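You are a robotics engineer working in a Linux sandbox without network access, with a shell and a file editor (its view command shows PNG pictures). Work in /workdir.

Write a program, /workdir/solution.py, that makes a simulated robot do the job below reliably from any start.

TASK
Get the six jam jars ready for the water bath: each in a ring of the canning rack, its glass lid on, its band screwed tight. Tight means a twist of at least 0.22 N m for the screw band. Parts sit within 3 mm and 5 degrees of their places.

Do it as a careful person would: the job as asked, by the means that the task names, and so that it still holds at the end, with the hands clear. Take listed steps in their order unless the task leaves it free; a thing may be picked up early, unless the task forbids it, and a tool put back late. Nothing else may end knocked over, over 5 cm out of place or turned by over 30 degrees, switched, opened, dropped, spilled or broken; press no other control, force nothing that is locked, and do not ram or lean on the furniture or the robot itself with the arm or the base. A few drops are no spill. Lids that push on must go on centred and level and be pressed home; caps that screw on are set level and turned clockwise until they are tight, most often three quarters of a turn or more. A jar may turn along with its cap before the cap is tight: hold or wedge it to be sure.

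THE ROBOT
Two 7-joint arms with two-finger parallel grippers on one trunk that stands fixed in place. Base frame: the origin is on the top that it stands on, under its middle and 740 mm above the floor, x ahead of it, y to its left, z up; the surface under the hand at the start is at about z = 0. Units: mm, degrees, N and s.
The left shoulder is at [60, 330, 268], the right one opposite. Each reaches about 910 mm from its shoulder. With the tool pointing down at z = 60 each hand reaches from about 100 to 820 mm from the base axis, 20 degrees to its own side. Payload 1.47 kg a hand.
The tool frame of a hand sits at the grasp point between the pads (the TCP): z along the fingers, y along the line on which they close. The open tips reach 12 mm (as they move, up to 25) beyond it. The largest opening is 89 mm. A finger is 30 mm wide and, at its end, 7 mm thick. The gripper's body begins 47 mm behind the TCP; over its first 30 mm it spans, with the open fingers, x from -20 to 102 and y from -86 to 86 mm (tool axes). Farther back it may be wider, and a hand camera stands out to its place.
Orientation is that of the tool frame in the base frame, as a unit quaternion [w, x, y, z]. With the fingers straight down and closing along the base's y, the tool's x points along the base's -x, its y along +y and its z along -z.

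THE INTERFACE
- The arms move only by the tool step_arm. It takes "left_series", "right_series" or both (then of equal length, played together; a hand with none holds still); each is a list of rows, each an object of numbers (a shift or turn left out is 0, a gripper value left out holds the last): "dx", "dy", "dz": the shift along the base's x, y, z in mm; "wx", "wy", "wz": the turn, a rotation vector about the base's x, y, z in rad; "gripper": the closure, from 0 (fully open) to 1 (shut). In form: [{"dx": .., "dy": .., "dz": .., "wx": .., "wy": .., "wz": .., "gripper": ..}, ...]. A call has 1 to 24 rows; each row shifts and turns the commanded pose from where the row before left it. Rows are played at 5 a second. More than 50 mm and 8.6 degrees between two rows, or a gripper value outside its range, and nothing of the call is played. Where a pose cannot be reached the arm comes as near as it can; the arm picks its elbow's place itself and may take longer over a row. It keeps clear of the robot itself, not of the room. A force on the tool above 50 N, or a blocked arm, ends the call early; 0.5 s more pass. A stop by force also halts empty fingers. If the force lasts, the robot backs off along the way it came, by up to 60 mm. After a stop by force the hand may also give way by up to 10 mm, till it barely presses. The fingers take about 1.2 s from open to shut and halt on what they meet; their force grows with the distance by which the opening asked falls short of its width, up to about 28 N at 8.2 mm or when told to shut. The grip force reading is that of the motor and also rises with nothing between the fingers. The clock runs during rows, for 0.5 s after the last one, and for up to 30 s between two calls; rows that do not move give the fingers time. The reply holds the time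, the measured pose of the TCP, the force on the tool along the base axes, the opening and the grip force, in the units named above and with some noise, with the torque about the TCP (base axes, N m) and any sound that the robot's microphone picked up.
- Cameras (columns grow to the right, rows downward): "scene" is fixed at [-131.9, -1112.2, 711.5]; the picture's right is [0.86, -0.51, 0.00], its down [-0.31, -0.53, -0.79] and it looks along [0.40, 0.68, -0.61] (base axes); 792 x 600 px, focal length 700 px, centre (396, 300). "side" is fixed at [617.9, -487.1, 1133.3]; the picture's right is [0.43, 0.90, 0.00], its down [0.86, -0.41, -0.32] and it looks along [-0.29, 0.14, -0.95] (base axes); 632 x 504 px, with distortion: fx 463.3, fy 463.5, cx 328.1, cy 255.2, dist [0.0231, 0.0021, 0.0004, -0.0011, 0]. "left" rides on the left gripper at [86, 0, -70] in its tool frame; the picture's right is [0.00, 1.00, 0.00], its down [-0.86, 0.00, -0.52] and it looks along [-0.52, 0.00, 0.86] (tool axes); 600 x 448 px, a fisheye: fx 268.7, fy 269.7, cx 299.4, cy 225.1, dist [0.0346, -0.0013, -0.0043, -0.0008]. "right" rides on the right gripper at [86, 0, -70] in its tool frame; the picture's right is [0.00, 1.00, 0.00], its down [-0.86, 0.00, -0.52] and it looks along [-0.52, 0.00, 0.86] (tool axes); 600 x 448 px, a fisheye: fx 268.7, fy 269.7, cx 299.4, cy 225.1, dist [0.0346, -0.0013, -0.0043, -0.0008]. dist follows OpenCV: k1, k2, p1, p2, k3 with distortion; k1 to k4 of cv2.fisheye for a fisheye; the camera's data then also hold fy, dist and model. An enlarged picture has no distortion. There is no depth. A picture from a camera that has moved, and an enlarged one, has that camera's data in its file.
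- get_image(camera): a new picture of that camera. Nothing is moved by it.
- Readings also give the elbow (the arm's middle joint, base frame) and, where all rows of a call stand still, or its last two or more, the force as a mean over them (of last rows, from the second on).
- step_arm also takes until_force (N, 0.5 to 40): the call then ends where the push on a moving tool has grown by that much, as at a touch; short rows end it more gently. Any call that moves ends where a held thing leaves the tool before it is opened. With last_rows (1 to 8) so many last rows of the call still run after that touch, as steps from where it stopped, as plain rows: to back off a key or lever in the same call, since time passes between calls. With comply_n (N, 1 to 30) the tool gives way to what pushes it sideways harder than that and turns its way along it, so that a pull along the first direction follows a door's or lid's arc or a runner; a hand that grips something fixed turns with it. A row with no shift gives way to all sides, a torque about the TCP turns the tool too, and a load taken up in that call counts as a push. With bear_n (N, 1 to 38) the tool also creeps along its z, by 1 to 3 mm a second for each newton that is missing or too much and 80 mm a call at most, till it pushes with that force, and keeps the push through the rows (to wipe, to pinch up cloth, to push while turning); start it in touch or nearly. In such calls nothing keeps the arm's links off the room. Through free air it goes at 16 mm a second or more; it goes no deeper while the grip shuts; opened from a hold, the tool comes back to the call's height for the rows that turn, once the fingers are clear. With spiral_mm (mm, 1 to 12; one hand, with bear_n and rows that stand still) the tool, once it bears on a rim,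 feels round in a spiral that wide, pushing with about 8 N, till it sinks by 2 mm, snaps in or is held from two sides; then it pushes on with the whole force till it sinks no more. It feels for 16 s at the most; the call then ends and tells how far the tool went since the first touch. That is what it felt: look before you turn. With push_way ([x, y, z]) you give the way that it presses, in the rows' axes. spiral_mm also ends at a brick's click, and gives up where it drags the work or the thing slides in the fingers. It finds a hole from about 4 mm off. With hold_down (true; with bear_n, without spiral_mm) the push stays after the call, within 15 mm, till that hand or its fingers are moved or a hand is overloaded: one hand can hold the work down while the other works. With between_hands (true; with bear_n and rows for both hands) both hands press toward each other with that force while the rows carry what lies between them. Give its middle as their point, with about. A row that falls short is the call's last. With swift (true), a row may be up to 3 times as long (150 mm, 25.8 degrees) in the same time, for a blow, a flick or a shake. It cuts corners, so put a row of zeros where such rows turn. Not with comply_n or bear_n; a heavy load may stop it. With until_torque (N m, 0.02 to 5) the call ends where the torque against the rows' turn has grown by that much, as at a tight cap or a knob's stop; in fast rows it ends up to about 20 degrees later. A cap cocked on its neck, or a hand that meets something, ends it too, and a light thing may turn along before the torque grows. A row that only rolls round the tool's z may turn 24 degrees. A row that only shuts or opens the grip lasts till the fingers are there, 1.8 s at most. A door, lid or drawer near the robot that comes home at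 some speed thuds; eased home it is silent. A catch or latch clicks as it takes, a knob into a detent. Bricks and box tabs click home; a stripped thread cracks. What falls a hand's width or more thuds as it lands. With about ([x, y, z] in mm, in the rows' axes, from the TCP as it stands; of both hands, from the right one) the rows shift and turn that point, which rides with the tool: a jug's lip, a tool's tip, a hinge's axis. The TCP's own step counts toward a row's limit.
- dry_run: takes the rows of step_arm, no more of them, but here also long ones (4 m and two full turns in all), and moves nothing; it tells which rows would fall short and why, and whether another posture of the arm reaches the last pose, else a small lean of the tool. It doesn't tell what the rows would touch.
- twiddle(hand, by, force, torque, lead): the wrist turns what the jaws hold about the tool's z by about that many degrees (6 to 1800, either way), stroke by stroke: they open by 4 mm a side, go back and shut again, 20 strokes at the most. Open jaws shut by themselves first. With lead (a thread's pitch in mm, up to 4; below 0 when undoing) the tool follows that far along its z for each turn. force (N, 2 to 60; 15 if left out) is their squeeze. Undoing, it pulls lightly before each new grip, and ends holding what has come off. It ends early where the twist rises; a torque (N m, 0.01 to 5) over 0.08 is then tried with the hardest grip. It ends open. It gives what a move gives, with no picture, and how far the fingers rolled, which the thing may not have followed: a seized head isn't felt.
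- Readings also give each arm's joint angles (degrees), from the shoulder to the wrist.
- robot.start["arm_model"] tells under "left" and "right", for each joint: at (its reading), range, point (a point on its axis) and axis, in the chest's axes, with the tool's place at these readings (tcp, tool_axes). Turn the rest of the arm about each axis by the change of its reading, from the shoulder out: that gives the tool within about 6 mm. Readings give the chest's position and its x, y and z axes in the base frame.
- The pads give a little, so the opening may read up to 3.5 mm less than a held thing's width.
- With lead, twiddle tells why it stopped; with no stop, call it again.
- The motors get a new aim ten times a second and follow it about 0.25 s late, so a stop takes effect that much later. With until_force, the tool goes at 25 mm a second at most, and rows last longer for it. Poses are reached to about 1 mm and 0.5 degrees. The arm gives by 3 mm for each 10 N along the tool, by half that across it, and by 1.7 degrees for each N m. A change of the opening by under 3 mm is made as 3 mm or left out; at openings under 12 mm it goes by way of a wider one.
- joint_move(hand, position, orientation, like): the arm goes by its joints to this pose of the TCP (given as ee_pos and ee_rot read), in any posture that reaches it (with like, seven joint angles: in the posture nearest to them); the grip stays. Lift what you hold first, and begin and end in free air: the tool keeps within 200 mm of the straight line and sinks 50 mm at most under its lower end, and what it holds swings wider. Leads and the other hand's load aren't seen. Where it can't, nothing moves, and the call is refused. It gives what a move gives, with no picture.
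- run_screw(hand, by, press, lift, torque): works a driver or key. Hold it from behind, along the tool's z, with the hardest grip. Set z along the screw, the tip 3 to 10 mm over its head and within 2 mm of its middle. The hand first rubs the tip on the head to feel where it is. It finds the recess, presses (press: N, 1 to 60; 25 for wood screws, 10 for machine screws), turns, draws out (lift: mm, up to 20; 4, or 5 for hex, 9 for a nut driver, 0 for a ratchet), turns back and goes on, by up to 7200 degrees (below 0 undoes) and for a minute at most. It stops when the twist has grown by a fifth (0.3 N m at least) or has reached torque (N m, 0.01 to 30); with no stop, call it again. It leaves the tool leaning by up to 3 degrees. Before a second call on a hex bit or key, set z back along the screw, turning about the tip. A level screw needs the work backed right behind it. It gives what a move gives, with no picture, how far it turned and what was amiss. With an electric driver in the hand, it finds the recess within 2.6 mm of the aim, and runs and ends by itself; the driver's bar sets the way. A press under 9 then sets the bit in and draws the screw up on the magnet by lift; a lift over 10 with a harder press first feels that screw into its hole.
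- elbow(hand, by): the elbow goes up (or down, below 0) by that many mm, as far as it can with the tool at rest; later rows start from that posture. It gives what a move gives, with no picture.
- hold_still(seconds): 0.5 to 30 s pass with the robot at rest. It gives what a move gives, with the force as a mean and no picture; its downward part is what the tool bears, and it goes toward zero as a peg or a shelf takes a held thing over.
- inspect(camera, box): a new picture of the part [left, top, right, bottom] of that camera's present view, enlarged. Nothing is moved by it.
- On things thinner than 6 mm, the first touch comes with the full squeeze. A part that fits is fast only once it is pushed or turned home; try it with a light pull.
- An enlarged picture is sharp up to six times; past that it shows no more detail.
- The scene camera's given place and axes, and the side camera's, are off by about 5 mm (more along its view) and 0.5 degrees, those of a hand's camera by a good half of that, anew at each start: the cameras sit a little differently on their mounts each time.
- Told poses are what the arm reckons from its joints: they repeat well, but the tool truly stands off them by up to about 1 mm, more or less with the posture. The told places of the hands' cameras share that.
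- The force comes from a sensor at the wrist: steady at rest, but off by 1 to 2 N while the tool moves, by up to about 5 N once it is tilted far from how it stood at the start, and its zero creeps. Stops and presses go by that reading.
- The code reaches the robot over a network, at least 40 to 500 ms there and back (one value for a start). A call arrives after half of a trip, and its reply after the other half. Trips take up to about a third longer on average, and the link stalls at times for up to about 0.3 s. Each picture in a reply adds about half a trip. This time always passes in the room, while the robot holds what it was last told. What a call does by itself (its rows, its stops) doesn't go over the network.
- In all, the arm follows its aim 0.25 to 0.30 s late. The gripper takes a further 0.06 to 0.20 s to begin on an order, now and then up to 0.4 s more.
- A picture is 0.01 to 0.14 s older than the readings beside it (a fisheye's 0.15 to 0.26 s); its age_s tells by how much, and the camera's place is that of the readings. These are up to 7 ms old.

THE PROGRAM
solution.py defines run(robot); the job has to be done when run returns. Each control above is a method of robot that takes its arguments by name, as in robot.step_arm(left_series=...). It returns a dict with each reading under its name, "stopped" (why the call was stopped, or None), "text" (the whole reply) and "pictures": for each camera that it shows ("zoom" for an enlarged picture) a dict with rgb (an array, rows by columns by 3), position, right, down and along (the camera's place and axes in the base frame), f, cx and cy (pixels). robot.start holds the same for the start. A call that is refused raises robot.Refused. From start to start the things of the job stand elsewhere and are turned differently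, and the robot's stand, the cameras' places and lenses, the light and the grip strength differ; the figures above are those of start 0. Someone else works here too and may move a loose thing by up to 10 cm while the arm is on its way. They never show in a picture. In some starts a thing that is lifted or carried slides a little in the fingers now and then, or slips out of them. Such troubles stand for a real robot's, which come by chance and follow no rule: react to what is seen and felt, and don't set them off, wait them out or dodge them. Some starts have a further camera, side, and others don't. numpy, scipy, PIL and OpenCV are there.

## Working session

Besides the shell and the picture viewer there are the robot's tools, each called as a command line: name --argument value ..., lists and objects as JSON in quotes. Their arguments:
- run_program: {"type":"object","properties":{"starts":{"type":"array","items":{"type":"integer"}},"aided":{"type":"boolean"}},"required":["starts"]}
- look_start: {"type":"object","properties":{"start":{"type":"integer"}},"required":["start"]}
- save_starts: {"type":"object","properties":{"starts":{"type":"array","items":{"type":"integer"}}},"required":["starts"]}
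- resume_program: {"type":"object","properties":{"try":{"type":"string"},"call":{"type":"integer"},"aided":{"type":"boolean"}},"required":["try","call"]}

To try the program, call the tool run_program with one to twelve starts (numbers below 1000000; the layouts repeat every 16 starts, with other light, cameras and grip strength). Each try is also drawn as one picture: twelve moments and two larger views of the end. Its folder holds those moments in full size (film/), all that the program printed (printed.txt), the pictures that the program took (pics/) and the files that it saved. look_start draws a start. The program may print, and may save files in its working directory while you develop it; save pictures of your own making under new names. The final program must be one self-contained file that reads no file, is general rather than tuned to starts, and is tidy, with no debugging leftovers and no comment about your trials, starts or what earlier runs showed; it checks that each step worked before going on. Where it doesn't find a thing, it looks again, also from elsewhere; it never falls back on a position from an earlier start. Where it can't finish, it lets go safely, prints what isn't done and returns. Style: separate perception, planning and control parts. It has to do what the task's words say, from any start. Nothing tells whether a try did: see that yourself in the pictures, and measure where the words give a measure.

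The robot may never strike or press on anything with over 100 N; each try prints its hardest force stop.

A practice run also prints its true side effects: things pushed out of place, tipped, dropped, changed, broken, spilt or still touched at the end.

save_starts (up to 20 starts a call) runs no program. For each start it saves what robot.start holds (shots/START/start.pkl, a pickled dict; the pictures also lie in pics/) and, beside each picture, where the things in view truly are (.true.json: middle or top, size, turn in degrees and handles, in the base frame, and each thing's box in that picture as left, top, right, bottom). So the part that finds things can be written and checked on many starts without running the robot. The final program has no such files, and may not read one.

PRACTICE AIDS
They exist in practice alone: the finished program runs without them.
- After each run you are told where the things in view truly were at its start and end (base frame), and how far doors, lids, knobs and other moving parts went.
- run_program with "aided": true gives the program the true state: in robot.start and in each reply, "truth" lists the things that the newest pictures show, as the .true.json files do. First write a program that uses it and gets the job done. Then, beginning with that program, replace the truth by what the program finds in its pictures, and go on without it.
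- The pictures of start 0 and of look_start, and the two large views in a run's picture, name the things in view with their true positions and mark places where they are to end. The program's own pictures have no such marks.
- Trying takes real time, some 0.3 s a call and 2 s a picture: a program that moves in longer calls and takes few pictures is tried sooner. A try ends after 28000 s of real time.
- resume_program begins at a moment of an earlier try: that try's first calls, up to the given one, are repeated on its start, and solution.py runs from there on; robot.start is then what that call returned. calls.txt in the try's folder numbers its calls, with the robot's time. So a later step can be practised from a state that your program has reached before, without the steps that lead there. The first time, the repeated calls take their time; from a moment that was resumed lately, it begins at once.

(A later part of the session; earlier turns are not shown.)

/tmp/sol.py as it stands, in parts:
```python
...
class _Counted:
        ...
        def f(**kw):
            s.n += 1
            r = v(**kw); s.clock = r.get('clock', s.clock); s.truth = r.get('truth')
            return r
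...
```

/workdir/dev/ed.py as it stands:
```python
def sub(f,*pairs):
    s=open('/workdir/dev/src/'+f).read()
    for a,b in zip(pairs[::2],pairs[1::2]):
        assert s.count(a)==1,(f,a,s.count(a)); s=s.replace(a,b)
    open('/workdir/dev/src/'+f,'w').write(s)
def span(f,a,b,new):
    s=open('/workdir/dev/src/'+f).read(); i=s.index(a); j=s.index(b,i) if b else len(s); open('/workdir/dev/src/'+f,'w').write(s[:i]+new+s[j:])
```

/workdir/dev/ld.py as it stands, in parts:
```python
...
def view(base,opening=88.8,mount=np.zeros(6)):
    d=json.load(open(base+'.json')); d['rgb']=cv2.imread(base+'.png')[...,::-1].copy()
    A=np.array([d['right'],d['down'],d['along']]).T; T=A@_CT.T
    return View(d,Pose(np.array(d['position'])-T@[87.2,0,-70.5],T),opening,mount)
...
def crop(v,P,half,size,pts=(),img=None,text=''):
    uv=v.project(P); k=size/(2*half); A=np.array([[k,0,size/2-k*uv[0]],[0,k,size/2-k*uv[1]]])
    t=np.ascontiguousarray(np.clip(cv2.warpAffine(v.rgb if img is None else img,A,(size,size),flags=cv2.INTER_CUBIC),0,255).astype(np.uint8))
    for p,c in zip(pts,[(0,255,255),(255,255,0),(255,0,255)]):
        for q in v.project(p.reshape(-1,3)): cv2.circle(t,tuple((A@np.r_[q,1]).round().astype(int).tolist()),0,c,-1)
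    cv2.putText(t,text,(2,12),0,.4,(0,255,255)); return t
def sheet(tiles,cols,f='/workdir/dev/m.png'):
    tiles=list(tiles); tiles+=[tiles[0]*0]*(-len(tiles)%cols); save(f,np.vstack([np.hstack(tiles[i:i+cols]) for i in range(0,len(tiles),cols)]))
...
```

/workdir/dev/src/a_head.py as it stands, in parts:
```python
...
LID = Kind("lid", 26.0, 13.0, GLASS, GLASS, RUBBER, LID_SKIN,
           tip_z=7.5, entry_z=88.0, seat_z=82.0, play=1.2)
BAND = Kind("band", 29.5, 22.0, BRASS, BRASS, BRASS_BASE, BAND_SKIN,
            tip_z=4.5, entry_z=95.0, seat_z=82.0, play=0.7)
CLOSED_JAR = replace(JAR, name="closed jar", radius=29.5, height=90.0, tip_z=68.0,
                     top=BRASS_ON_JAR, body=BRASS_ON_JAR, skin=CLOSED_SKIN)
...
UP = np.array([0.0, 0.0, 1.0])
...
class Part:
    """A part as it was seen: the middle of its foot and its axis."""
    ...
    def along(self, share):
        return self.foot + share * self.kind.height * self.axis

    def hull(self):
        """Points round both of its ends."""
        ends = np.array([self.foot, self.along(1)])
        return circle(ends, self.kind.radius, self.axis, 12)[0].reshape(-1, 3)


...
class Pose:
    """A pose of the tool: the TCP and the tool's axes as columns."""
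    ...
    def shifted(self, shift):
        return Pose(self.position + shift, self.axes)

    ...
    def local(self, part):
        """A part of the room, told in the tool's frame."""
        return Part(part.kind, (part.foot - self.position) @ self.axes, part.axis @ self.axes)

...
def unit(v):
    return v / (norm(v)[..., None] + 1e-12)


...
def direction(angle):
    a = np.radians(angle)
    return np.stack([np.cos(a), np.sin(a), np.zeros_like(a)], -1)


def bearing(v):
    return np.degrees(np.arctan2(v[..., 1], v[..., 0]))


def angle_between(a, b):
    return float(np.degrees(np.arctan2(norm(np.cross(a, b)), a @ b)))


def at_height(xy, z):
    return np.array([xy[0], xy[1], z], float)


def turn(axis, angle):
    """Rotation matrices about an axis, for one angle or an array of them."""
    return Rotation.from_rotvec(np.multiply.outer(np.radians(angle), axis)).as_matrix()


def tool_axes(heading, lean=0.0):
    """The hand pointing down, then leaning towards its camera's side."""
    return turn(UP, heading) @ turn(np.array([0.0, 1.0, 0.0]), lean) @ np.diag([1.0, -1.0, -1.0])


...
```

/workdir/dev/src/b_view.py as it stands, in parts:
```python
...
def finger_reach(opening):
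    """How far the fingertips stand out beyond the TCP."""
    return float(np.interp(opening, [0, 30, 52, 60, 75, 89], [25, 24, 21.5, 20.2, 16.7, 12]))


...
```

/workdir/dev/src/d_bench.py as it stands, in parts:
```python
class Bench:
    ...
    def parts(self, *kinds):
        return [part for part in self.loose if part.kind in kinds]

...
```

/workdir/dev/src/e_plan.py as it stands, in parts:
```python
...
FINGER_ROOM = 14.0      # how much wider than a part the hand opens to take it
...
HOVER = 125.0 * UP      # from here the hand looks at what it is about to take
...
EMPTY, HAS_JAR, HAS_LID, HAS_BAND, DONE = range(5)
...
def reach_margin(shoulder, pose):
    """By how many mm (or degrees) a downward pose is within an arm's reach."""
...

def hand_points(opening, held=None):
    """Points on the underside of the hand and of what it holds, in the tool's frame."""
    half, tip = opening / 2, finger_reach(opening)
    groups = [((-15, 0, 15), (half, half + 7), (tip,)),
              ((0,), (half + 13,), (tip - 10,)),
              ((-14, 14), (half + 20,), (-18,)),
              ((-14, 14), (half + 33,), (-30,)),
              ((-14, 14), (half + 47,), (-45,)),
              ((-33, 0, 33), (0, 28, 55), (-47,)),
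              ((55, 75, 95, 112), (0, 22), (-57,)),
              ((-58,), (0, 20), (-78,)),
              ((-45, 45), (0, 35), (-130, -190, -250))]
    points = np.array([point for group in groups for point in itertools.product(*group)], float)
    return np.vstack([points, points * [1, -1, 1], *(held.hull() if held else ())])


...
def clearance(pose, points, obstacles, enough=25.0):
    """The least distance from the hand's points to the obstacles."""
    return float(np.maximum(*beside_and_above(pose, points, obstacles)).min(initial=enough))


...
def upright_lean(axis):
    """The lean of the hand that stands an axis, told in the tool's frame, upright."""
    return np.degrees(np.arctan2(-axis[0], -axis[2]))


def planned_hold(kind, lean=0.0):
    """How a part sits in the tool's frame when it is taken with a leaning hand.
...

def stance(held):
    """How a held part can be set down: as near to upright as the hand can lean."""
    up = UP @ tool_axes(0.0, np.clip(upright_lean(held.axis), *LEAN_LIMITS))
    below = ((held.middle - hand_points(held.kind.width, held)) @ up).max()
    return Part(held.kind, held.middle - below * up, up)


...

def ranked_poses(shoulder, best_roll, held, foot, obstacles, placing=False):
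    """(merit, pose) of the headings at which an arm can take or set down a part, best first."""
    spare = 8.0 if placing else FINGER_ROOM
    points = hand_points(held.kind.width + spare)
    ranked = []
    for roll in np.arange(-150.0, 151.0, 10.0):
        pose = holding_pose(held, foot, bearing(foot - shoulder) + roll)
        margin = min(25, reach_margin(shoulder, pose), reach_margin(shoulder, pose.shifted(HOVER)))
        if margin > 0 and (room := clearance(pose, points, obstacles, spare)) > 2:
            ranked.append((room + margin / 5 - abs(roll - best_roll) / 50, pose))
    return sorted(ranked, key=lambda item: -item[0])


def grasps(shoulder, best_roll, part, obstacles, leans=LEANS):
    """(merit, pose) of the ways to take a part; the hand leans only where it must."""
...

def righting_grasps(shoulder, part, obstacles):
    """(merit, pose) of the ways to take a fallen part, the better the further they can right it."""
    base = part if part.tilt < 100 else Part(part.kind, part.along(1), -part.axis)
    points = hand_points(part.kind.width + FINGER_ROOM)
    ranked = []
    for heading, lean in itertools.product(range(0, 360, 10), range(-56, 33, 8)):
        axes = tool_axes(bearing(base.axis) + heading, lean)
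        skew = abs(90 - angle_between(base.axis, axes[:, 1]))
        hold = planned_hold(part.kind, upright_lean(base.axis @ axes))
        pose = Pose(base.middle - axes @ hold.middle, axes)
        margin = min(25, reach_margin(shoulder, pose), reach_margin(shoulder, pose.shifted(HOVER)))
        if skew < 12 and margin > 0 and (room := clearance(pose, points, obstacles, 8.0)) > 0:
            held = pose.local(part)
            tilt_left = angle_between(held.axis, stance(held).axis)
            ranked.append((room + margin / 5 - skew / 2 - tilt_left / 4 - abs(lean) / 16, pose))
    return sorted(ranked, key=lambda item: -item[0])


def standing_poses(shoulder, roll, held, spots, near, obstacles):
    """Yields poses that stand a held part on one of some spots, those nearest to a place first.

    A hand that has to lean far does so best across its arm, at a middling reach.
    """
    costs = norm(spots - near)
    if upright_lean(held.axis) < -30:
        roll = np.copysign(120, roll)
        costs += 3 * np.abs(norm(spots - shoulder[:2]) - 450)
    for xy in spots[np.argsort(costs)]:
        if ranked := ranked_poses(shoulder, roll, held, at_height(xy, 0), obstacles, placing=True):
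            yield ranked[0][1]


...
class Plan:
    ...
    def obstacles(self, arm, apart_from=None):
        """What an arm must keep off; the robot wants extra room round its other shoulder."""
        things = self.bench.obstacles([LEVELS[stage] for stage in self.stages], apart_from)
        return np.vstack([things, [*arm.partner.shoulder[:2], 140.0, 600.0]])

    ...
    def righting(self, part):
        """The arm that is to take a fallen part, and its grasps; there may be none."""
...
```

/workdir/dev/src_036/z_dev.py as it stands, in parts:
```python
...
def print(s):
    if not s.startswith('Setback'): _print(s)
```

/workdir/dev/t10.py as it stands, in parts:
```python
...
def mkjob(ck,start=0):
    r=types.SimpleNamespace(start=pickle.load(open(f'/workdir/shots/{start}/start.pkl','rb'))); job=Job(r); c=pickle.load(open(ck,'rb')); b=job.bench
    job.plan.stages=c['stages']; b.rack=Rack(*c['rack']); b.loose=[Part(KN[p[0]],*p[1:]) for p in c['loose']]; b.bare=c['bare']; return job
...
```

run_program --starts '[64,65,66,67,68,69,70,71,72,73]'

```text
start 64: the program ran to its end; ended at 1635 s after 935 calls; force stops 0; side effects: none; picture: runs/036_start64/film.png
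truly, at the start (base frame, mm): canning rack middle [378.0, -288.0, 35.0], turned -93.0 degrees; red jam jar middle [310.0, -109.0, 40.0], turned 25.0 degrees; glass lid middle [152.0, -216.0, 7.0], turned -87.0 degrees; red jam jar middle [354.0, 13.0, 40.0], turned -98.0 degrees; glass lid middle [191.0, -92.0, 7.0], turned -73.0 degrees; red jam jar middle [239.0, -9.0, 40.0], turned 96.0 degrees; glass lid middle [130.0, 82.0, 7.0], turned 176.0 degrees; red jam jar middle [550.0, 176.0, 40.0], turned -116.0 degrees; glass lid middle [120.0, -555.0, 7.0], turned 11.0 degrees; red jam jar middle [409.0, -84.0, 40.0], turned -123.0 degrees; glass lid middle [367.0, -627.0, 7.0], turned -66.0 degrees; red jam jar middle [466.0, 22.0, 40.0], turned -97.0 degrees; glass lid middle [285.0, -777.0, 7.0], turned -48.0 degrees; screw band middle [320.0, -499.0, 11.0], turned 174.0 degrees; screw band middle [443.0, -538.0, 11.0], turned -178.0 degrees; screw band middle [414.0, -756.0, 11.0], turned -170.0 degrees
truly, at the end (base frame, mm): canning rack middle [378.0, -288.0, 35.0], turned -93.0 degrees; red jam jar middle [449.0, -253.0, 48.0], turned 55.0 degrees; glass lid middle [444.0, -332.0, 88.0], turned 42.0 degrees; red jam jar middle [373.0, -369.0, 48.0], turned 177.0 degrees; glass lid middle [381.0, -210.0, 88.0], turned 31.0 degrees; red jam jar middle [311.0, -245.0, 48.0], turned 23.0 degrees; glass lid middle [449.0, -253.0, 88.0], turned -153.0 degrees; red jam jar middle [382.0, -210.0, 48.0], turned 138.0 degrees; glass lid middle [311.0, -245.0, 88.0], turned 65.0 degrees; red jam jar middle [445.0, -332.0, 48.0], turned 73.0 degrees; glass lid middle [307.0, -324.0, 88.0], turned 75.0 degrees; red jam jar middle [307.0, -325.0, 48.0], turned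 107.0 degrees; glass lid middle [373.0, -368.0, 88.0], turned 89.0 degrees; screw band middle [449.0, -253.0, 87.0], turned 170.0 degrees; screw band middle [382.0, -210.0, 87.0], turned -73.0 degrees; screw band middle [373.0, -369.0, 87.0], turned -96.0 degrees
Setback: the grip missed the lid.
Setback: the right hand finds no free way.

start 65: the program ran to its end; ended at 1654 s after 833 calls; force stops 0; side effects: none; picture: runs/036_start65/film.png
truly, at the start (base frame, mm): canning rack middle [375.0, -86.0, 35.0], turned -83.0 degrees; red jam jar middle [356.0, 107.0, 40.0], turned -92.0 degrees; glass lid middle [131.0, -113.0, 7.0], turned -25.0 degrees; red jam jar middle [252.0, 98.0, 40.0], turned -59.0 degrees; glass lid middle [238.0, 365.0, 7.0], turned 2.0 degrees; red jam jar middle [142.0, 14.0, 40.0], turned 47.0 degrees; glass lid middle [71.0, 156.0, 7.0], turned 177.0 degrees; red jam jar middle [461.0, 107.0, 40.0], turned -90.0 degrees; glass lid middle [428.0, -435.0, 7.0], turned 4.0 degrees; red jam jar middle [308.0, 207.0, 40.0], turned -8.0 degrees; glass lid middle [185.0, -548.0, 7.0], turned 134.0 degrees; red jam jar middle [440.0, 197.0, 40.0], turned 36.0 degrees; glass lid middle [569.0, -365.0, 7.0], turned 47.0 degrees; screw band middle [236.0, -434.0, 11.0], turned -139.0 degrees; screw band middle [185.0, -271.0, 11.0], turned 118.0 degrees; screw band middle [288.0, -558.0, 11.0], turned -150.0 degrees
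truly, at the end (base frame, mm): canning rack middle [375.0, -86.0, 35.0], turned -83.0 degrees; red jam jar middle [311.0, -134.0, 48.0], turned 62.0 degrees; glass lid middle [439.0, -37.0, 88.0], turned 154.0 degrees; red jam jar middle [385.0, -166.0, 48.0], turned 172.0 degrees; glass lid middle [302.0, -55.0, 88.0], turned -126.0 degrees; red jam jar middle [449.0, -118.0, 48.0], turned -132.0 degrees; glass lid middle [366.0, -7.0, 88.0], turned 2.0 degrees; red jam jar middle [439.0, -38.0, 48.0], turned -102.0 degrees; glass lid middle [311.0, -135.0, 88.0], turned -113.0 degrees; red jam jar middle [302.0, -54.0, 48.0], turned 122.0 degrees; glass lid middle [449.0, -117.0, 88.0], turned 71.0 degrees; red jam jar middle [366.0, -8.0, 48.0], turned 165.0 degrees; glass lid middle [385.0, -166.0, 88.0], turned -122.0 degrees; screw band middle [449.0, -118.0, 87.0], turned -91.0 degrees; screw band middle [311.0, -134.0, 87.0], turned -131.0 degrees; screw band middle [385.0, -166.0, 87.0], turned -110.0 degrees

start 66: the program ran to its end; ended at 1467 s after 877 calls; force stops 0; side effects: none; picture: runs/036_start66/film.png
truly, at the start (base frame, mm): canning rack middle [355.0, 110.0, 35.0], turned -90.0 degrees; red jam jar middle [355.0, 309.0, 40.0], turned -100.0 degrees; glass lid middle [256.0, 279.0, 7.0], turned -88.0 degrees; red jam jar middle [345.0, 413.0, 40.0], turned -113.0 degrees; glass lid middle [216.0, 382.0, 7.0], turned 36.0 degrees; red jam jar middle [374.0, 545.0, 40.0], turned 163.0 degrees; glass lid middle [126.0, 475.0, 7.0], turned 96.0 degrees; red jam jar middle [472.0, 335.0, 40.0], turned 155.0 degrees; glass lid middle [420.0, -178.0, 7.0], turned -168.0 degrees; red jam jar middle [151.0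, 179.0, 40.0], turned 24.0 degrees; glass lid middle [506.0, -278.0, 7.0], turned -21.0 degrees; red jam jar middle [492.0, 467.0, 40.0], turned -41.0 degrees; glass lid middle [145.0, 44.0, 7.0], turned -36.0 degrees; screw band middle [264.0, -76.0, 11.0], turned -99.0 degrees; screw band middle [282.0, -176.0, 11.0], turned -180.0 degrees; screw band middle [137.0, -205.0, 11.0], turned -110.0 degrees
truly, at the end (base frame, mm): canning rack middle [355.0, 110.0, 35.0], turned -90.0 degrees; red jam jar middle [286.0, 150.0, 48.0], turned -3.0 degrees; glass lid middle [355.0, 190.0, 88.0], turned 31.0 degrees; red jam jar middle [285.0, 69.0, 48.0], turned -125.0 degrees; glass lid middle [285.0, 149.0, 88.0], turned -109.0 degrees; red jam jar middle [355.0, 30.0, 48.0], turned -83.0 degrees; glass lid middle [424.0, 150.0, 88.0], turned 103.0 degrees; red jam jar middle [355.0, 189.0, 48.0], turned 84.0 degrees; glass lid middle [285.0, 69.0, 88.0], turned 161.0 degrees; red jam jar middle [424.0, 70.0, 48.0], turned 64.0 degrees; glass lid middle [356.0, 30.0, 88.0], turned 96.0 degrees; red jam jar middle [424.0, 149.0, 48.0], turned -146.0 degrees; glass lid middle [424.0, 69.0, 88.0], turned 138.0 degrees; screw band middle [424.0, 149.0, 87.0], turned 137.0 degrees; screw band middle [355.0, 30.0, 87.0], turned 140.0 degrees; screw band middle [424.0, 70.0, 87.0], turned -63.0 degrees
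Setback: the grip missed the jar.

start 67: the program ran to its end; ended at 1522 s after 869 calls; force stops 0; side effects: none; picture: runs/036_start67/film.png
truly, at the start (base frame, mm): canning rack middle [362.0, 103.0, 35.0], turned -91.0 degrees; red jam jar middle [350.0, 292.0, 40.0], turned 160.0 degrees; glass lid middle [238.0, 356.0, 7.0], turned 162.0 degrees; red jam jar middle [161.0, 450.0, 40.0], turned -132.0 degrees; glass lid middle [533.0, 436.0, 7.0], turned 43.0 degrees; red jam jar middle [296.0, 449.0, 40.0], turned -6.0 degrees; glass lid middle [123.0, 163.0, 7.0], turned -103.0 degrees; red jam jar middle [480.0, 274.0, 40.0], turned -94.0 degrees; glass lid middle [215.0, -78.0, 7.0], turned 169.0 degrees; red jam jar middle [430.0, 402.0, 40.0], turned 180.0 degrees; glass lid middle [146.0, -164.0, 7.0], turned 98.0 degrees; red jam jar middle [378.0, 493.0, 40.0], turned 166.0 degrees; glass lid middle [348.0, -284.0, 7.0], turned 7.0 degrees; screw band middle [156.0, 37.0, 11.0], turned 87.0 degrees; screw band middle [479.0, -89.0, 11.0], turned -111.0 degrees; screw band middle [355.0, -76.0, 11.0], turned -98.0 degrees
truly, at the end (base frame, mm): canning rack middle [362.0, 103.0, 35.0], turned -91.0 degrees; red jam jar middle [361.0, 21.0, 48.0], turned -113.0 degrees; glass lid middle [294.0, 143.0, 88.0], turned 21.0 degrees; red jam jar middle [432.0, 63.0, 48.0], turned 174.0 degrees; glass lid middle [364.0, 182.0, 88.0], turned -108.0 degrees; red jam jar middle [294.0, 144.0, 48.0], turned 65.0 degrees; glass lid middle [432.0, 63.0, 88.0], turned 1.0 degrees; red jam jar middle [431.0, 140.0, 48.0], turned 141.0 degrees; glass lid middle [432.0, 140.0, 88.0], turned -35.0 degrees; red jam jar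 middle [364.0, 181.0, 48.0], turned 107.0 degrees; glass lid middle [361.0, 22.0, 88.0], turned 140.0 degrees; red jam jar middle [292.0, 63.0, 48.0], turned 38.0 degrees; glass lid middle [292.0, 63.0, 88.0], turned -14.0 degrees; screw band middle [431.0, 140.0, 87.0], turned 6.0 degrees; screw band middle [361.0, 21.0, 87.0], turned -6.0 degrees; screw band middle [294.0, 144.0, 87.0], turned 74.0 degrees
Setback: the grip missed the jar.

start 68: the program ran to its end; ended at 1712 s after 908 calls; force stops 0; side effects: none; picture: runs/036_start68/film.png
truly, at the start (base frame, mm): canning rack middle [378.0, 100.0, 35.0], turned -95.0 degrees; red jam jar middle [318.0, 291.0, 40.0], turned 3.0 degrees; glass lid middle [185.0, 276.0, 7.0], turned 89.0 degrees; red jam jar middle [524.0, 445.0, 40.0], turned 169.0 degrees; glass lid middle [424.0, 418.0, 7.0], turned -110.0 degrees; red jam jar middle [230.0, 405.0, 40.0], turned -130.0 degrees; glass lid middle [337.0, 527.0, 7.0], turned 107.0 degrees; red jam jar middle [439.0, 294.0, 40.0], turned -77.0 degrees; glass lid middle [257.0, -89.0, 7.0], turned -83.0 degrees; red jam jar middle [337.0, 424.0, 40.0], turned -76.0 degrees; glass lid middle [201.0, -169.0, 7.0], turned -86.0 degrees; red jam jar middle [517.0, 530.0, 40.0], turned -88.0 degrees; glass lid middle [184.0, -285.0, 7.0], turned -179.0 degrees; screw band middle [399.0, -166.0, 11.0], turned 38.0 degrees; screw band middle [174.0, 28.0, 11.0], turned -151.0 degrees; screw band middle [291.0, -280.0, 11.0], turned -123.0 degrees
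truly, at the end (base frame, mm): canning rack middle [378.0, 100.0, 35.0], turned -95.0 degrees; red jam jar middle [305.0, 66.0, 48.0], turned 73.0 degrees; glass lid middle [311.0, 146.0, 88.0], turned 62.0 degrees; red jam jar middle [443.0, 53.0, 48.0], turned 37.0 degrees; glass lid middle [305.0, 65.0, 88.0], turned 141.0 degrees; red jam jar middle [370.0, 18.0, 48.0], turned -127.0 degrees; glass lid middle [385.0, 181.0, 88.0], turned -110.0 degrees; red jam jar middle [386.0, 180.0, 48.0], turned -3.0 degrees; glass lid middle [443.0, 53.0, 88.0], turned 104.0 degrees; red jam jar middle [311.0, 147.0, 48.0], turned -16.0 degrees; glass lid middle [452.0, 133.0, 88.0], turned -137.0 degrees; red jam jar middle [452.0, 133.0, 48.0], turned 64.0 degrees; glass lid middle [370.0, 19.0, 88.0], turned 171.0 degrees; screw band middle [311.0, 147.0, 87.0], turned -11.0 degrees; screw band middle [386.0, 180.0, 87.0], turned -172.0 degrees; screw band middle [305.0, 66.0, 87.0], turned 25.0 degrees
Setback: the grip missed the jar.
Setback: the fingers met something on their way round the band.

start 69: the program ran to its end; ended at 1969 s after 1109 calls; force stops 0; side effects: none; picture: runs/036_start69/film.png
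truly, at the start (base frame, mm): canning rack middle [374.0, 10.0, 35.0], turned -84.0 degrees; red jam jar middle [167.0, 7.0, 40.0], turned 165.0 degrees; glass lid middle [205.0, 407.0, 7.0], turned -32.0 degrees; red jam jar middle [127.0, 149.0, 40.0], turned 125.0 degrees; glass lid middle [209.0, 235.0, 7.0], turned -7.0 degrees; red jam jar middle [354.0, 312.0, 40.0], turned -59.0 degrees; glass lid middle [356.0, 418.0, 7.0], turned -54.0 degrees; red jam jar middle [381.0, 214.0, 40.0], turned -166.0 degrees; glass lid middle [150.0, -112.0, 7.0], turned -175.0 degrees; red jam jar middle [456.0, 341.0, 40.0], turned -71.0 degrees; glass lid middle [235.0, -213.0, 7.0], turned 70.0 degrees; red jam jar middle [577.0, 335.0, 40.0], turned -154.0 degrees; glass lid middle [358.0, -421.0, 7.0], turned 103.0 degrees; screw band middle [330.0, -190.0, 11.0], turned -89.0 degrees; screw band middle [469.0, -186.0, 11.0], turned 86.0 degrees; screw band middle [124.0, -215.0, 11.0], turned -9.0 degrees
truly, at the end (base frame, mm): canning rack middle [374.0, 10.0, 35.0], turned -84.0 degrees; red jam jar middle [382.0, -70.0, 48.0], turned -18.0 degrees; glass lid middle [438.0, 58.0, 88.0], turned -56.0 degrees; red jam jar middle [459.0, -12.0, 67.0], turned 66.0 degrees; glass lid middle [365.0, 89.0, 88.0], turned 107.0 degrees; red jam jar middle [437.0, 58.0, 48.0], turned -22.0 degrees; glass lid middle [300.0, 43.0, 88.0], turned 57.0 degrees; red jam jar middle [365.0, 89.0, 48.0], turned -166.0 degrees; glass lid middle [310.0, -37.0, 88.0], turned -60.0 degrees; red jam jar middle [300.0, 43.0, 48.0], turned 125.0 degrees; glass lid middle [480.0, 6.0, 96.0], turned 154.0 degrees; red jam jar middle [310.0, -36.0, 48.0], turned -15.0 degrees; glass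 lid middle [381.0, -70.0, 88.0], turned -4.0 degrees; screw band middle [310.0, -36.0, 87.0], turned -132.0 degrees; screw band middle [437.0, 58.0, 87.0], turned -69.0 degrees; screw band middle [479.0, 5.0, 95.0], turned -151.0 degrees
Setback: the grip missed the jar.
Setback: the closed jar slipped out of the hand.
Setback: no jar was within reach.
Setback: no jar was within reach.
Setback: no jar was within reach.
Setback: no jar was within reach.
Setback: no jar was within reach.
Setback: no jar was within reach.
Setback: no jar was within reach.
Not done: ring 5 has no jar.

start 70: the program ran to its end; ended at 1504 s after 865 calls; force stops 0; side effects: none; picture: runs/036_start70/film.png
truly, at the start (base frame, mm): canning rack middle [366.0, 102.0, 35.0], turned 89.0 degrees; red jam jar middle [343.0, 290.0, 40.0], turned -5.0 degrees; glass lid middle [124.0, 174.0, 7.0], turned 67.0 degrees; red jam jar middle [377.0, 515.0, 40.0], turned 153.0 degrees; glass lid middle [258.0, 344.0, 7.0], turned 8.0 degrees; red jam jar middle [346.0, 425.0, 40.0], turned 2.0 degrees; glass lid middle [184.0, 510.0, 7.0], turned 17.0 degrees; red jam jar middle [426.0, 348.0, 40.0], turned -77.0 degrees; glass lid middle [303.0, -166.0, 7.0], turned -51.0 degrees; red jam jar middle [512.0, 330.0, 40.0], turned 1.0 degrees; glass lid middle [140.0, -250.0, 7.0], turned 143.0 degrees; red jam jar middle [609.0, 383.0, 40.0], turned -163.0 degrees; glass lid middle [413.0, -352.0, 7.0], turned -3.0 degrees; screw band middle [547.0, -344.0, 11.0], turned 17.0 degrees; screw band middle [153.0, 58.0, 11.0], turned -116.0 degrees; screw band middle [302.0, -257.0, 11.0], turned 100.0 degrees
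truly, at the end (base frame, mm): canning rack middle [367.0, 101.0, 35.0], turned 89.0 degrees; red jam jar middle [369.0, 181.0, 48.0], turned -3.0 degrees; glass lid middle [439.0, 140.0, 88.0], turned -159.0 degrees; red jam jar middle [299.0, 143.0, 48.0], turned -138.0 degrees; glass lid middle [369.0, 181.0, 88.0], turned 86.0 degrees; red jam jar middle [365.0, 20.0, 48.0], turned 125.0 degrees; glass lid middle [298.0, 143.0, 88.0], turned -74.0 degrees; red jam jar middle [438.0, 140.0, 48.0], turned -62.0 degrees; glass lid middle [436.0, 60.0, 88.0], turned -136.0 degrees; red jam jar middle [295.0, 62.0, 48.0], turned -180.0 degrees; glass lid middle [365.0, 21.0, 88.0], turned -176.0 degrees; red jam jar middle [436.0, 60.0, 48.0], turned -170.0 degrees; glass lid middle [295.0, 62.0, 88.0], turned -12.0 degrees; screw band middle [436.0, 60.0, 87.0], turned 110.0 degrees; screw band middle [438.0, 140.0, 87.0], turned 62.0 degrees; screw band middle [365.0, 20.0, 87.0], turned -43.0 degrees
Setback: the fingers met something on their way round the jar.

start 71: the program ran to its end; ended at 1761 s after 892 calls; force stops 0; side effects: none; picture: runs/036_start71/film.png
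truly, at the start (base frame, mm): canning rack middle [367.0, -295.0, 35.0], turned -92.0 degrees; red jam jar middle [153.0, -183.0, 40.0], turned -163.0 degrees; glass lid middle [247.0, -98.0, 7.0], turned -99.0 degrees; red jam jar middle [334.0, -47.0, 40.0], turned -48.0 degrees; glass lid middle [419.0, -118.0, 7.0], turned 92.0 degrees; red jam jar middle [358.0, 61.0, 40.0], turned -51.0 degrees; glass lid middle [191.0, 74.0, 7.0], turned 179.0 degrees; red jam jar middle [506.0, -115.0, 40.0], turned -81.0 degrees; glass lid middle [186.0, -379.0, 7.0], turned -9.0 degrees; red jam jar middle [599.0, -27.0, 40.0], turned -103.0 degrees; glass lid middle [82.0, -484.0, 7.0], turned 170.0 degrees; red jam jar middle [511.0, 112.0, 40.0], turned 143.0 degrees; glass lid middle [400.0, -734.0, 7.0], turned -9.0 degrees; screw band middle [250.0, -495.0, 11.0], turned 112.0 degrees; screw band middle [267.0, -639.0, 11.0], turned -146.0 degrees; screw band middle [124.0, -672.0, 11.0], turned -168.0 degrees
truly, at the end (base frame, mm): canning rack middle [367.0, -295.0, 35.0], turned -92.0 degrees; red jam jar middle [438.0, -257.0, 48.0], turned -116.0 degrees; glass lid middle [300.0, -252.0, 88.0], turned 96.0 degrees; red jam jar middle [371.0, -216.0, 48.0], turned 8.0 degrees; glass lid middle [299.0, -333.0, 88.0], turned 70.0 degrees; red jam jar middle [300.0, -252.0, 48.0], turned -126.0 degrees; glass lid middle [371.0, -216.0, 88.0], turned -102.0 degrees; red jam jar middle [365.0, -374.0, 48.0], turned -122.0 degrees; glass lid middle [365.0, -374.0, 88.0], turned 87.0 degrees; red jam jar middle [298.0, -332.0, 48.0], turned 47.0 degrees; glass lid middle [436.0, -337.0, 88.0], turned 49.0 degrees; red jam jar middle [436.0, -337.0, 48.0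], turned -103.0 degrees; glass lid middle [438.0, -257.0, 88.0], turned 95.0 degrees; screw band middle [371.0, -216.0, 87.0], turned 44.0 degrees; screw band middle [300.0, -252.0, 87.0], turned 48.0 degrees; screw band middle [298.0, -332.0, 87.0], turned 111.0 degrees
Setback: the grip missed the lid.

start 72: the program ran to its end; ended at 1397 s after 800 calls; force stops 0; side effects: none; picture: runs/036_start72/film.png
truly, at the start (base frame, mm): canning rack middle [357.0, -481.0, 35.0], turned -90.0 degrees; red jam jar middle [178.0, -244.0, 40.0], turned -47.0 degrees; glass lid middle [283.0, -310.0, 7.0], turned -49.0 degrees; red jam jar middle [541.0, -103.0, 40.0], turned -4.0 degrees; glass lid middle [144.0, -121.0, 7.0], turned 109.0 degrees; red jam jar middle [294.0, -103.0, 40.0], turned 162.0 degrees; glass lid middle [434.0, -85.0, 7.0], turned 38.0 degrees; red jam jar middle [422.0, -295.0, 40.0], turned 88.0 degrees; glass lid middle [145.0, -524.0, 7.0], turned 1.0 degrees; red jam jar middle [368.0, -197.0, 40.0], turned -177.0 degrees; glass lid middle [343.0, -839.0, 7.0], turned 139.0 degrees; red jam jar middle [534.0, -197.0, 40.0], turned -83.0 degrees; glass lid middle [130.0, -614.0, 7.0], turned -60.0 degrees; screw band middle [327.0, -655.0, 11.0], turned -110.0 degrees; screw band middle [429.0, -754.0, 11.0], turned -1.0 degrees; screw band middle [60.0, -766.0, 11.0], turned -117.0 degrees
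truly, at the end (base frame, mm): canning rack middle [357.0, -481.0, 35.0], turned -90.0 degrees; red jam jar middle [357.0, -561.0, 48.0], turned 12.0 degrees; glass lid middle [288.0, -442.0, 88.0], turned 44.0 degrees; red jam jar middle [287.0, -523.0, 48.0], turned -152.0 degrees; glass lid middle [357.0, -561.0, 88.0], turned -23.0 degrees; red jam jar middle [357.0, -402.0, 48.0], turned -18.0 degrees; glass lid middle [425.0, -441.0, 88.0], turned 70.0 degrees; red jam jar middle [425.0, -441.0, 48.0], turned 130.0 degrees; glass lid middle [427.0, -520.0, 88.0], turned 145.0 degrees; red jam jar middle [288.0, -442.0, 48.0], turned 120.0 degrees; glass lid middle [288.0, -523.0, 88.0], turned 48.0 degrees; red jam jar middle [427.0, -520.0, 48.0], turned 49.0 degrees; glass lid middle [357.0, -402.0, 88.0], turned 50.0 degrees; screw band middle [425.0, -441.0, 87.0], turned -172.0 degrees; screw band middle [357.0, -561.0, 87.0], turned 25.0 degrees; screw band middle [427.0, -520.0, 87.0], turned 160.0 degrees

start 73: the program ran to its end; ended at 1378 s after 835 calls; force stops 0; side effects: none; picture: runs/036_start73/film.png
truly, at the start (base frame, mm): canning rack middle [355.0, 110.0, 35.0], turned -90.0 degrees; red jam jar middle [332.0, 298.0, 40.0], turned -99.0 degrees; glass lid middle [149.0, 50.0, 7.0], turned -153.0 degrees; red jam jar middle [261.0, 484.0, 40.0], turned 165.0 degrees; glass lid middle [386.0, 429.0, 7.0], turned 95.0 degrees; red jam jar middle [372.0, 512.0, 40.0], turned -81.0 degrees; glass lid middle [233.0, 305.0, 7.0], turned -179.0 degrees; red jam jar middle [446.0, 272.0, 40.0], turned 85.0 degrees; glass lid middle [174.0, 155.0, 7.0], turned 106.0 degrees; red jam jar middle [600.0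, 487.0, 40.0], turned -107.0 degrees; glass lid middle [454.0, -107.0, 7.0], turned -85.0 degrees; red jam jar middle [474.0, 359.0, 40.0], turned -59.0 degrees; glass lid middle [392.0, -383.0, 7.0], turned 157.0 degrees; screw band middle [367.0, -268.0, 11.0], turned -33.0 degrees; screw band middle [349.0, -141.0, 11.0], turned 145.0 degrees; screw band middle [271.0, -354.0, 11.0], turned 70.0 degrees
truly, at the end (base frame, mm): canning rack middle [355.0, 110.0, 35.0], turned -90.0 degrees; red jam jar middle [355.0, 191.0, 48.0], turned -62.0 degrees; glass lid middle [424.0, 150.0, 88.0], turned -144.0 degrees; red jam jar middle [424.0, 70.0, 48.0], turned 39.0 degrees; glass lid middle [284.0, 150.0, 88.0], turned -9.0 degrees; red jam jar middle [284.0, 150.0, 48.0], turned -49.0 degrees; glass lid middle [356.0, 191.0, 88.0], turned -61.0 degrees; red jam jar middle [285.0, 70.0, 48.0], turned -56.0 degrees; glass lid middle [424.0, 70.0, 88.0], turned 145.0 degrees; red jam jar middle [424.0, 150.0, 48.0], turned -157.0 degrees; glass lid middle [356.0, 30.0, 88.0], turned 20.0 degrees; red jam jar middle [356.0, 30.0, 48.0], turned 15.0 degrees; glass lid middle [285.0, 70.0, 88.0], turned 146.0 degrees; screw band middle [356.0, 30.0, 87.0], turned -139.0 degrees; screw band middle [284.0, 150.0, 87.0], turned 179.0 degrees; screw band middle [285.0, 70.0, 87.0], turned -173.0 degrees
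```

View /workdir/runs/036_start69/film.png

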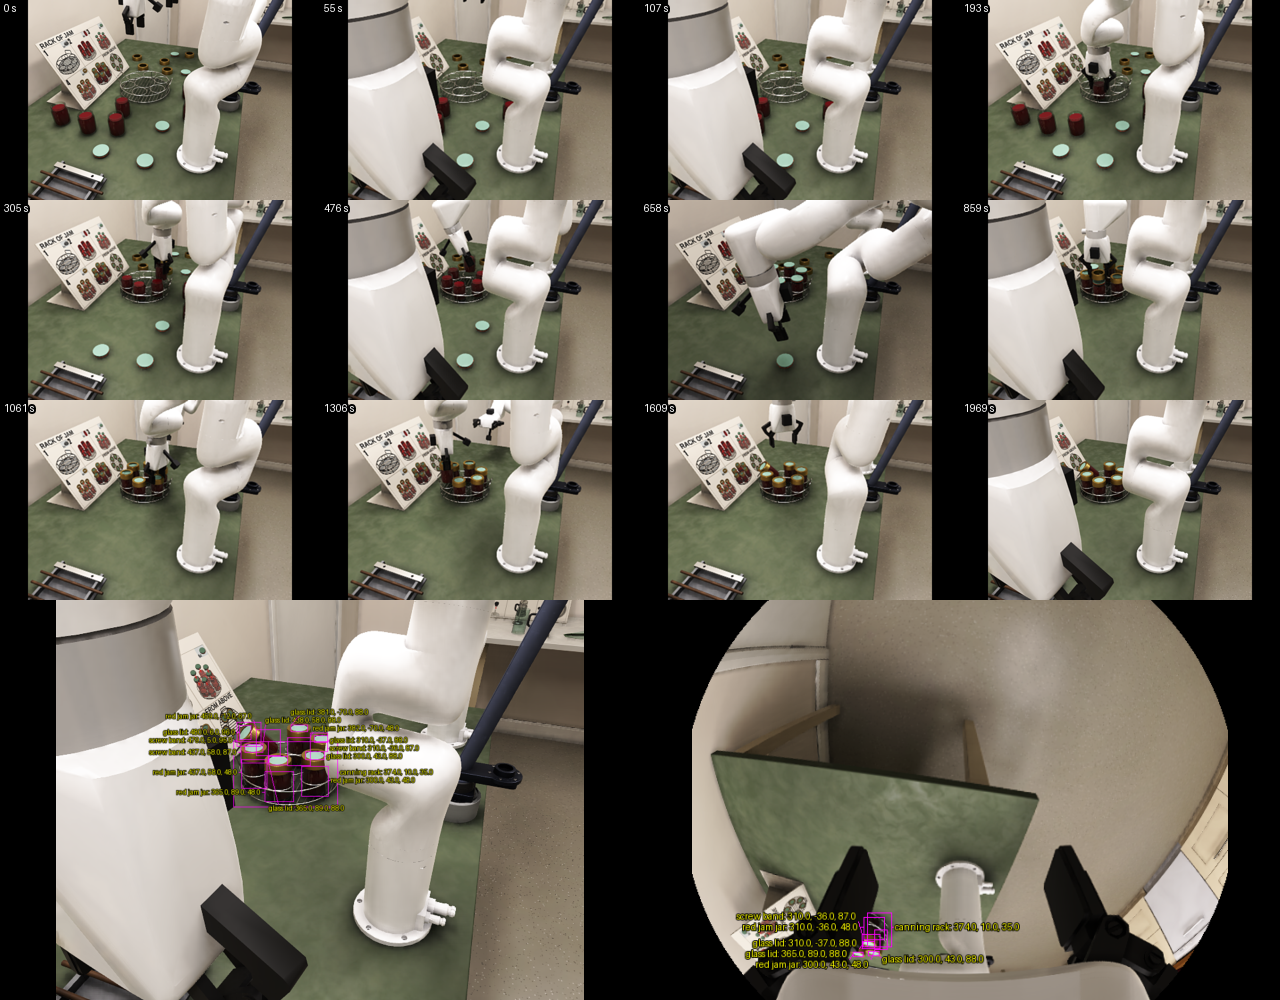

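```bash
cd /workdir/runs; ls 036_start69 036_start69/film; ls 036_start69/pics | tail -8; grep -n "left the tool" 036_start69/calls.txt | cut -c1-300; sed -n 400,404p 036_start69/calls.txt | cut -c1-250
```

```text
036_start69:
calls.txt
film
film.png
pics
printed.txt
solution.py

036_start69/film:
00_0s.png
01_55s.png
02_107s.png
03_193s.png
04_305s.png
05_476s.png
06_658s.png
07_859s.png
08_1061s.png
09_1306s.png
10_1609s.png
11_1969s.png
977_left.json
977_left.png
985_right.json
985_right.png
989_right.json
989_right.png
994_right.json
994_right.png
400 701.8 s hold_still
401 701.9 s get_image
402 703.3 s step_arm
403 705.6 s step_arm
404 707.6 s step_arm
```

```bash
cd /workdir/dev; cat > t27.py <<'E'
from t10 import *
def cases(run):
    job=mkjob(max(glob.glob(f'/workdir/runs/{run}/ck*.pkl'),key=lambda f:int(f.split('ck')[-1][:-4]))); job.bench.loose=[]
    for tilt in (24,43,70):
        for ring in range(6):
            for phi in range(0,360,30):
                job.plan.stages=[HAS_BAND]*6; job.plan.stages[ring]=EMPTY
                axis=turn(direction(phi+90.),tilt)@UP; c=at_height(job.bench.rack.ring(ring),67)+13*direction(float(phi))
                part=Part(CLOSED_JAR,c-40*axis,axis); job.bench.fallen=[part]
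                yield job,tilt,ring,phi,part
if __name__=='__main__':
  for run in sys.argv[1:]:
    t=time.time(); out={}
    for job,tilt,ring,phi,part in cases(run):
        arm,poses=job.plan.righting(part); out.setdefault(tilt,{}).setdefault(tuple(job.bench.rack.ring(ring).round().astype(int).tolist()),[]).append('#' if poses else '.')
    print(run,list(out[24]),'%.0f s'%(time.time()-t))
    for tilt in out: print(tilt,*[''.join(v) for v in out[tilt].values()])
E
python3 t27.py 032_start5 > o1.txt & python3 t27.py 032_start48; wait; cat o1.txt
```

```text
Traceback (most recent call last):
  File "/workdir/dev/t27.py", line 15, in <module>
    arm,poses=job.plan.righting(part); out.setdefault(tilt,{}).setdefault(tuple(job.bench.rack.ring(ring).round().astype(int).tolist()),[]).append('#' if poses else '.')
              ~~~~~~~~~~~~~~~~~^^^^^^
  File "/workdir/dev/src/e_plan.py", line 343, in righting
    note("   righting", [round(float(r[0][0]), 1) for r in ranked.values() if r])  #D
    ^^^^
NameError: name 'note' is not defined. Did you mean: 'None'?
Traceback (most recent call last):
  File "/workdir/dev/t27.py", line 15, in <module>
    arm,poses=job.plan.righting(part); out.setdefault(tilt,{}).setdefault(tuple(job.bench.rack.ring(ring).round().astype(int).tolist()),[]).append('#' if poses else '.')
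              ~~~~~~~~~~~~~~~~~^^^^^^
  File "/workdir/dev/src/e_plan.py", line 343, in righting
    note("   righting", [round(float(r[0][0]), 1) for r in ranked.values() if r])  #D
    ^^^^
NameError: name 'note' is not defined. Did you mean: 'None'?
```

```bash
cd /workdir/dev; echo "def note(*a): pass" >> ld.py; python3 t27.py 032_start5 > o1.txt & python3 t27.py 032_start48; wait; cat o1.txt; python3 - <<'E'
import sys; sys.path.insert(0,'/workdir/dev')
from ld import *
fs=sorted(glob.glob('/workdir/runs/036_start69/pics/*.png'),key=lambda f:int(os.path.basename(f).split('_')[0]))[-9:-3]
sheet([crop(view(f[:-4]),np.array([462.,-10,70]),90,360,text=os.path.basename(f)) for f in fs],3)
E
```

```text
032_start48 [(382, -207), (310, -244), (307, -324), (374, -367), (445, -330), (449, -251)] 71 s
24 ############ ############ ############ ############ ############ ############
43 #.###.###.## ###.###.###. #.###.###.## ###.###.###. #.###.###.## ###.###.###.
70 #####.###.## #######.###. #.###.###.## ###.#######. #.###.###### ###.###.###.
032_start5 [(366, 90), (301, 42), (310, -37), (383, -69), (448, -22), (439, 58)] 76 s
24 ############ ############ ############ ############ ############ ############
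43 #.#######.## ###.#######. #.###.###### ###.###.#### #####..##.## #######.###.
70 #.#######..# .##.#######. #..##.###### ###..##.#### #####..##.## #######..##.
```

View /workdir/dev/m.png

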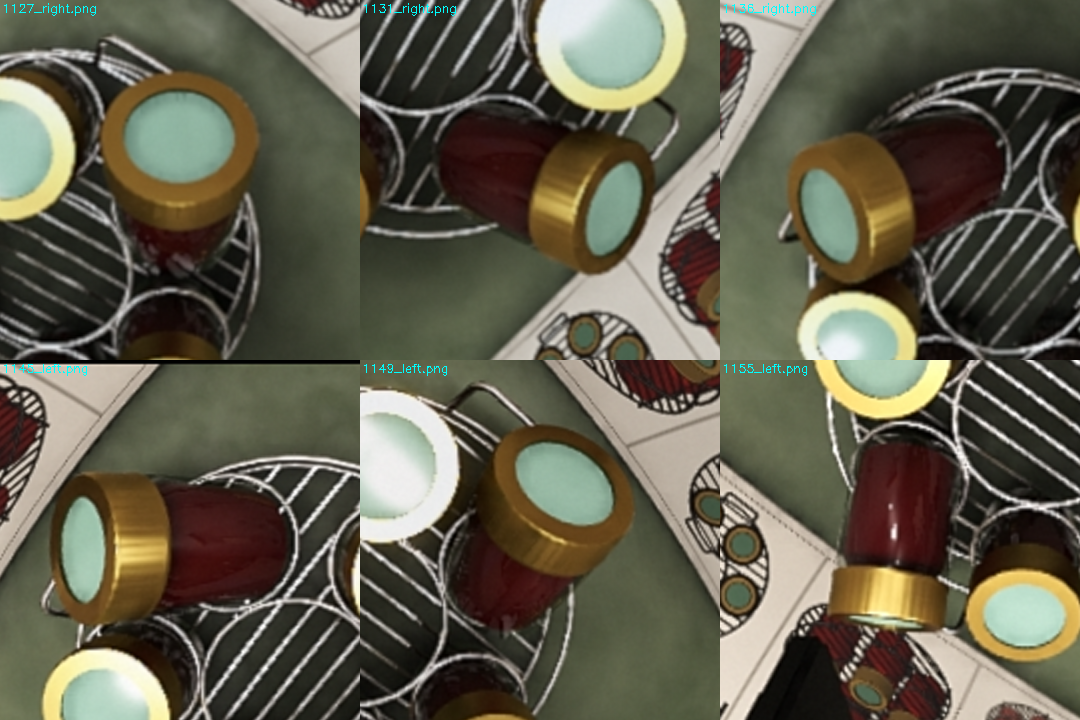

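```bash
cd /workdir/dev; cat > e7.py <<'E'
from ed import *
span('e_plan.py', 'def righting_grasps(', 'def standing_poses(', '''def grasps_across(part):
    """Yields (flaw, pose) of the grasps whose fingers close about square to a part's axis."""
    base = part if part.tilt < 100 else Part(part.kind, part.along(1), -part.axis)
    for heading, lean in itertools.product(range(0, 360, 10), range(-56, 33, 8)):
        axes = tool_axes(bearing(base.axis) + heading, lean)
        skew = abs(90 - angle_between(base.axis, axes[:, 1]))
        if skew < 15:
            hold = planned_hold(part.kind, upright_lean(base.axis @ axes))
            pose = Pose(base.middle - axes @ hold.middle, axes)
            held = pose.local(part)
            tilt_left = angle_between(held.axis, stance(held).axis)
            yield skew / 2 + tilt_left / 4 + abs(lean) / 16, pose


def righting_grasps(shoulder, part, obstacles):
    """(merit, pose) of the ways to take a fallen part, the better the further they can right it.

    Where room is short, the fingers take it off its middle or push it aside a little.
    """
    points = hand_points(part.kind.width + FINGER_ROOM)
    slides = part.kind.height * np.array([0, -0.15, 0.15, -0.3])
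    ranked = []
    for flaw, centred in grasps_across(part):
        margin = hover_margin(shoulder, centred)
        for slide, aside in itertools.product(slides, (0, -5, 5, -10, 10)) if margin > 0 else ():
            pose = centred.shifted(slide * part.axis + aside * centred.axes[:, 1])
            room = clearance(pose, points, obstacles, 6.0)
            if room > 0 and fits_hand(pose.local(part)):
                ranked.append((room + margin / 5 - flaw - abs(slide) / 3 - abs(aside) / 2, pose))
    return sorted(ranked, key=lambda item: -item[0])


''')
sub('e_plan.py', '''def hand_points(''', '''def hover_margin(shoulder, pose):
    """The reach margin, up to what is plenty, at a pose and where the hand hovers over it."""
    return min(25, reach_margin(shoulder, pose), reach_margin(shoulder, pose.shifted(HOVER)))


def hand_points(''', '''        margin = min(25, reach_margin(shoulder, pose), reach_margin(shoulder, pose.shifted(HOVER)))
''', '''        margin = hover_margin(shoulder, pose)
''', '''def stance(held):''', '''def fits_hand(held):
    """Whether a part keeps off the palm and has its axis well between the pads."""
    x, _, z = np.transpose([held.along(share) for share in np.linspace(0.15, 0.85, 15)])
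    between = (np.abs(x) < 12) & (z < finger_reach(held.kind.width) - 2)
    return held.hull()[:, 2].min() > -42 and between.any()


def stance(held):''')
E
python3 e7.py; cat >> t27.py <<'E'
E
python3 t27.py 032_start5 > o1.txt & python3 t27.py 032_start48; wait; cat o1.txt
```

```text
032_start48 [(382, -207), (310, -244), (307, -324), (374, -367), (445, -330), (449, -251)] 349 s
24 ############ ############ ############ ############ ############ ############
43 ############ ############ #.########## ############ ############ ############
70 ############ ############ ############ ############ ############ ############
032_start5 [(366, 90), (301, 42), (310, -37), (383, -69), (448, -22), (439, 58)] 496 s
24 ############ ############ ############ ############ ############ ############
43 ############ ############ ############ ############ ############ ############
70 ############ ############ ############ ############ ############ ############
```

```bash
cd /workdir/dev; cat > e8.py <<'E'
from ed import *
span('e_plan.py', '''    slides = part.kind.height''', 'def standing_poses(', '''    shifts = list(itertools.product(part.kind.height * np.array([0, -0.15, 0.15, -0.3]),
                                    (0, -5, 5, -10, 10)))
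    ranked = []
    for flaw, centred in grasps_across(part):
        margin, options = hover_margin(shoulder, centred), []
        for along, aside in shifts if margin > 0 else ():
            pose = centred.shifted(along * part.axis + aside * centred.axes[:, 1])
            room = clearance(pose, points, obstacles, 8.0)
            if room > 0 and fits_hand(pose.local(part)):
                options.append((room + margin / 5 - flaw - abs(along) / 3 - abs(aside) / 2, pose))
        ranked += best_first(options)[:1]
    return best_first(ranked)


''')
s=open('src/e_plan.py').read().replace('return sorted(ranked, key=lambda item: -item[0])','return best_first(ranked)'); open('src/e_plan.py','w').write(s)
sub('e_plan.py', 'def ranked_poses(', '''def best_first(ranked):
    return sorted(ranked, key=lambda item: -item[0])


def ranked_poses(''')
E
python3 e8.py; cat > t28.py <<'E'
from t10 import *
def ck(run,n): return max((f for f in glob.glob(f'/workdir/runs/{run}/ck*.pkl') if int(f.split('ck')[-1][:-4])<=n),key=lambda f:int(f.split('ck')[-1][:-4]))
def show(job,part):
    t=time.time(); arm,poses=job.plan.righting(part); print(part.kind.name,arm.hand,len(poses),'%.1f s'%(time.time()-t))
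    for p in poses[:4]: print('   head %.0f lean %.0f'%(p.heading,upright_lean(p.axes[2])),'local middle',p.local(part).middle,'room %.1f'%clearance(p,hand_points(part.kind.width+14),job.plan.obstacles(arm,part)),'needs lean %.0f'%upright_lean(p.local(part).axis))
job=mkjob(ck('035_start32',382)); show(job,job.bench.parts(LID)[0])
job=mkjob(ck('035_start35',600)); p=Part(BAND,np.array([502,104,22.]),-UP); job.bench.fallen=[p]; show(job,p)
job=mkjob(ck('032_start5',6000)); job.plan.stages=[4,4,4,4,0,4]; a=unit(np.array([21,18,29.])); p=Part(CLOSED_JAR,np.array([459,-12,67.])-40*a,a); job.bench.fallen=[p]; show(job,p)
# map of where an upright lid can be taken
job=mkjob(ck('035_start32',382)); job.bench.loose=[]; c=job.bench.rack.xy
for r in (142,155,170,185):
    out=''
    for a in range(0,360,15):
        p=Part(LID,at_height(c,0)+r*direction(float(a))); job.bench.loose=[p]
        out+='#' if any(grasps(arm.shoulder,0,p,job.plan.obstacles(arm,p)) for arm in job.arms) else '+' if job.plan.righting(p)[1] else '.'
    print(r,out)
E
python3 t28.py
```

```text
lid left 0 7.2 s
band left 0 12.9 s
closed jar right 45 3.3 s
   head 41 lean -16 local middle [ -4.12 -10.    10.09] room 3.1 needs lean -60
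   head 41 lean -24 local middle [ -3.84 -10.    10.65] room 3.2 needs lean -68
   head 41 lean 8 local middle [-20.53 -10.    39.05] room 1.3 needs lean -36
   head 41 lean -8 local middle [-12.09 -10.    18.42] room 1.1 needs lean -52
142 ...+#######+..+######+..
155 ...+########.+#######...
170 ...#########+########...
185 ..+#########+########+..
```

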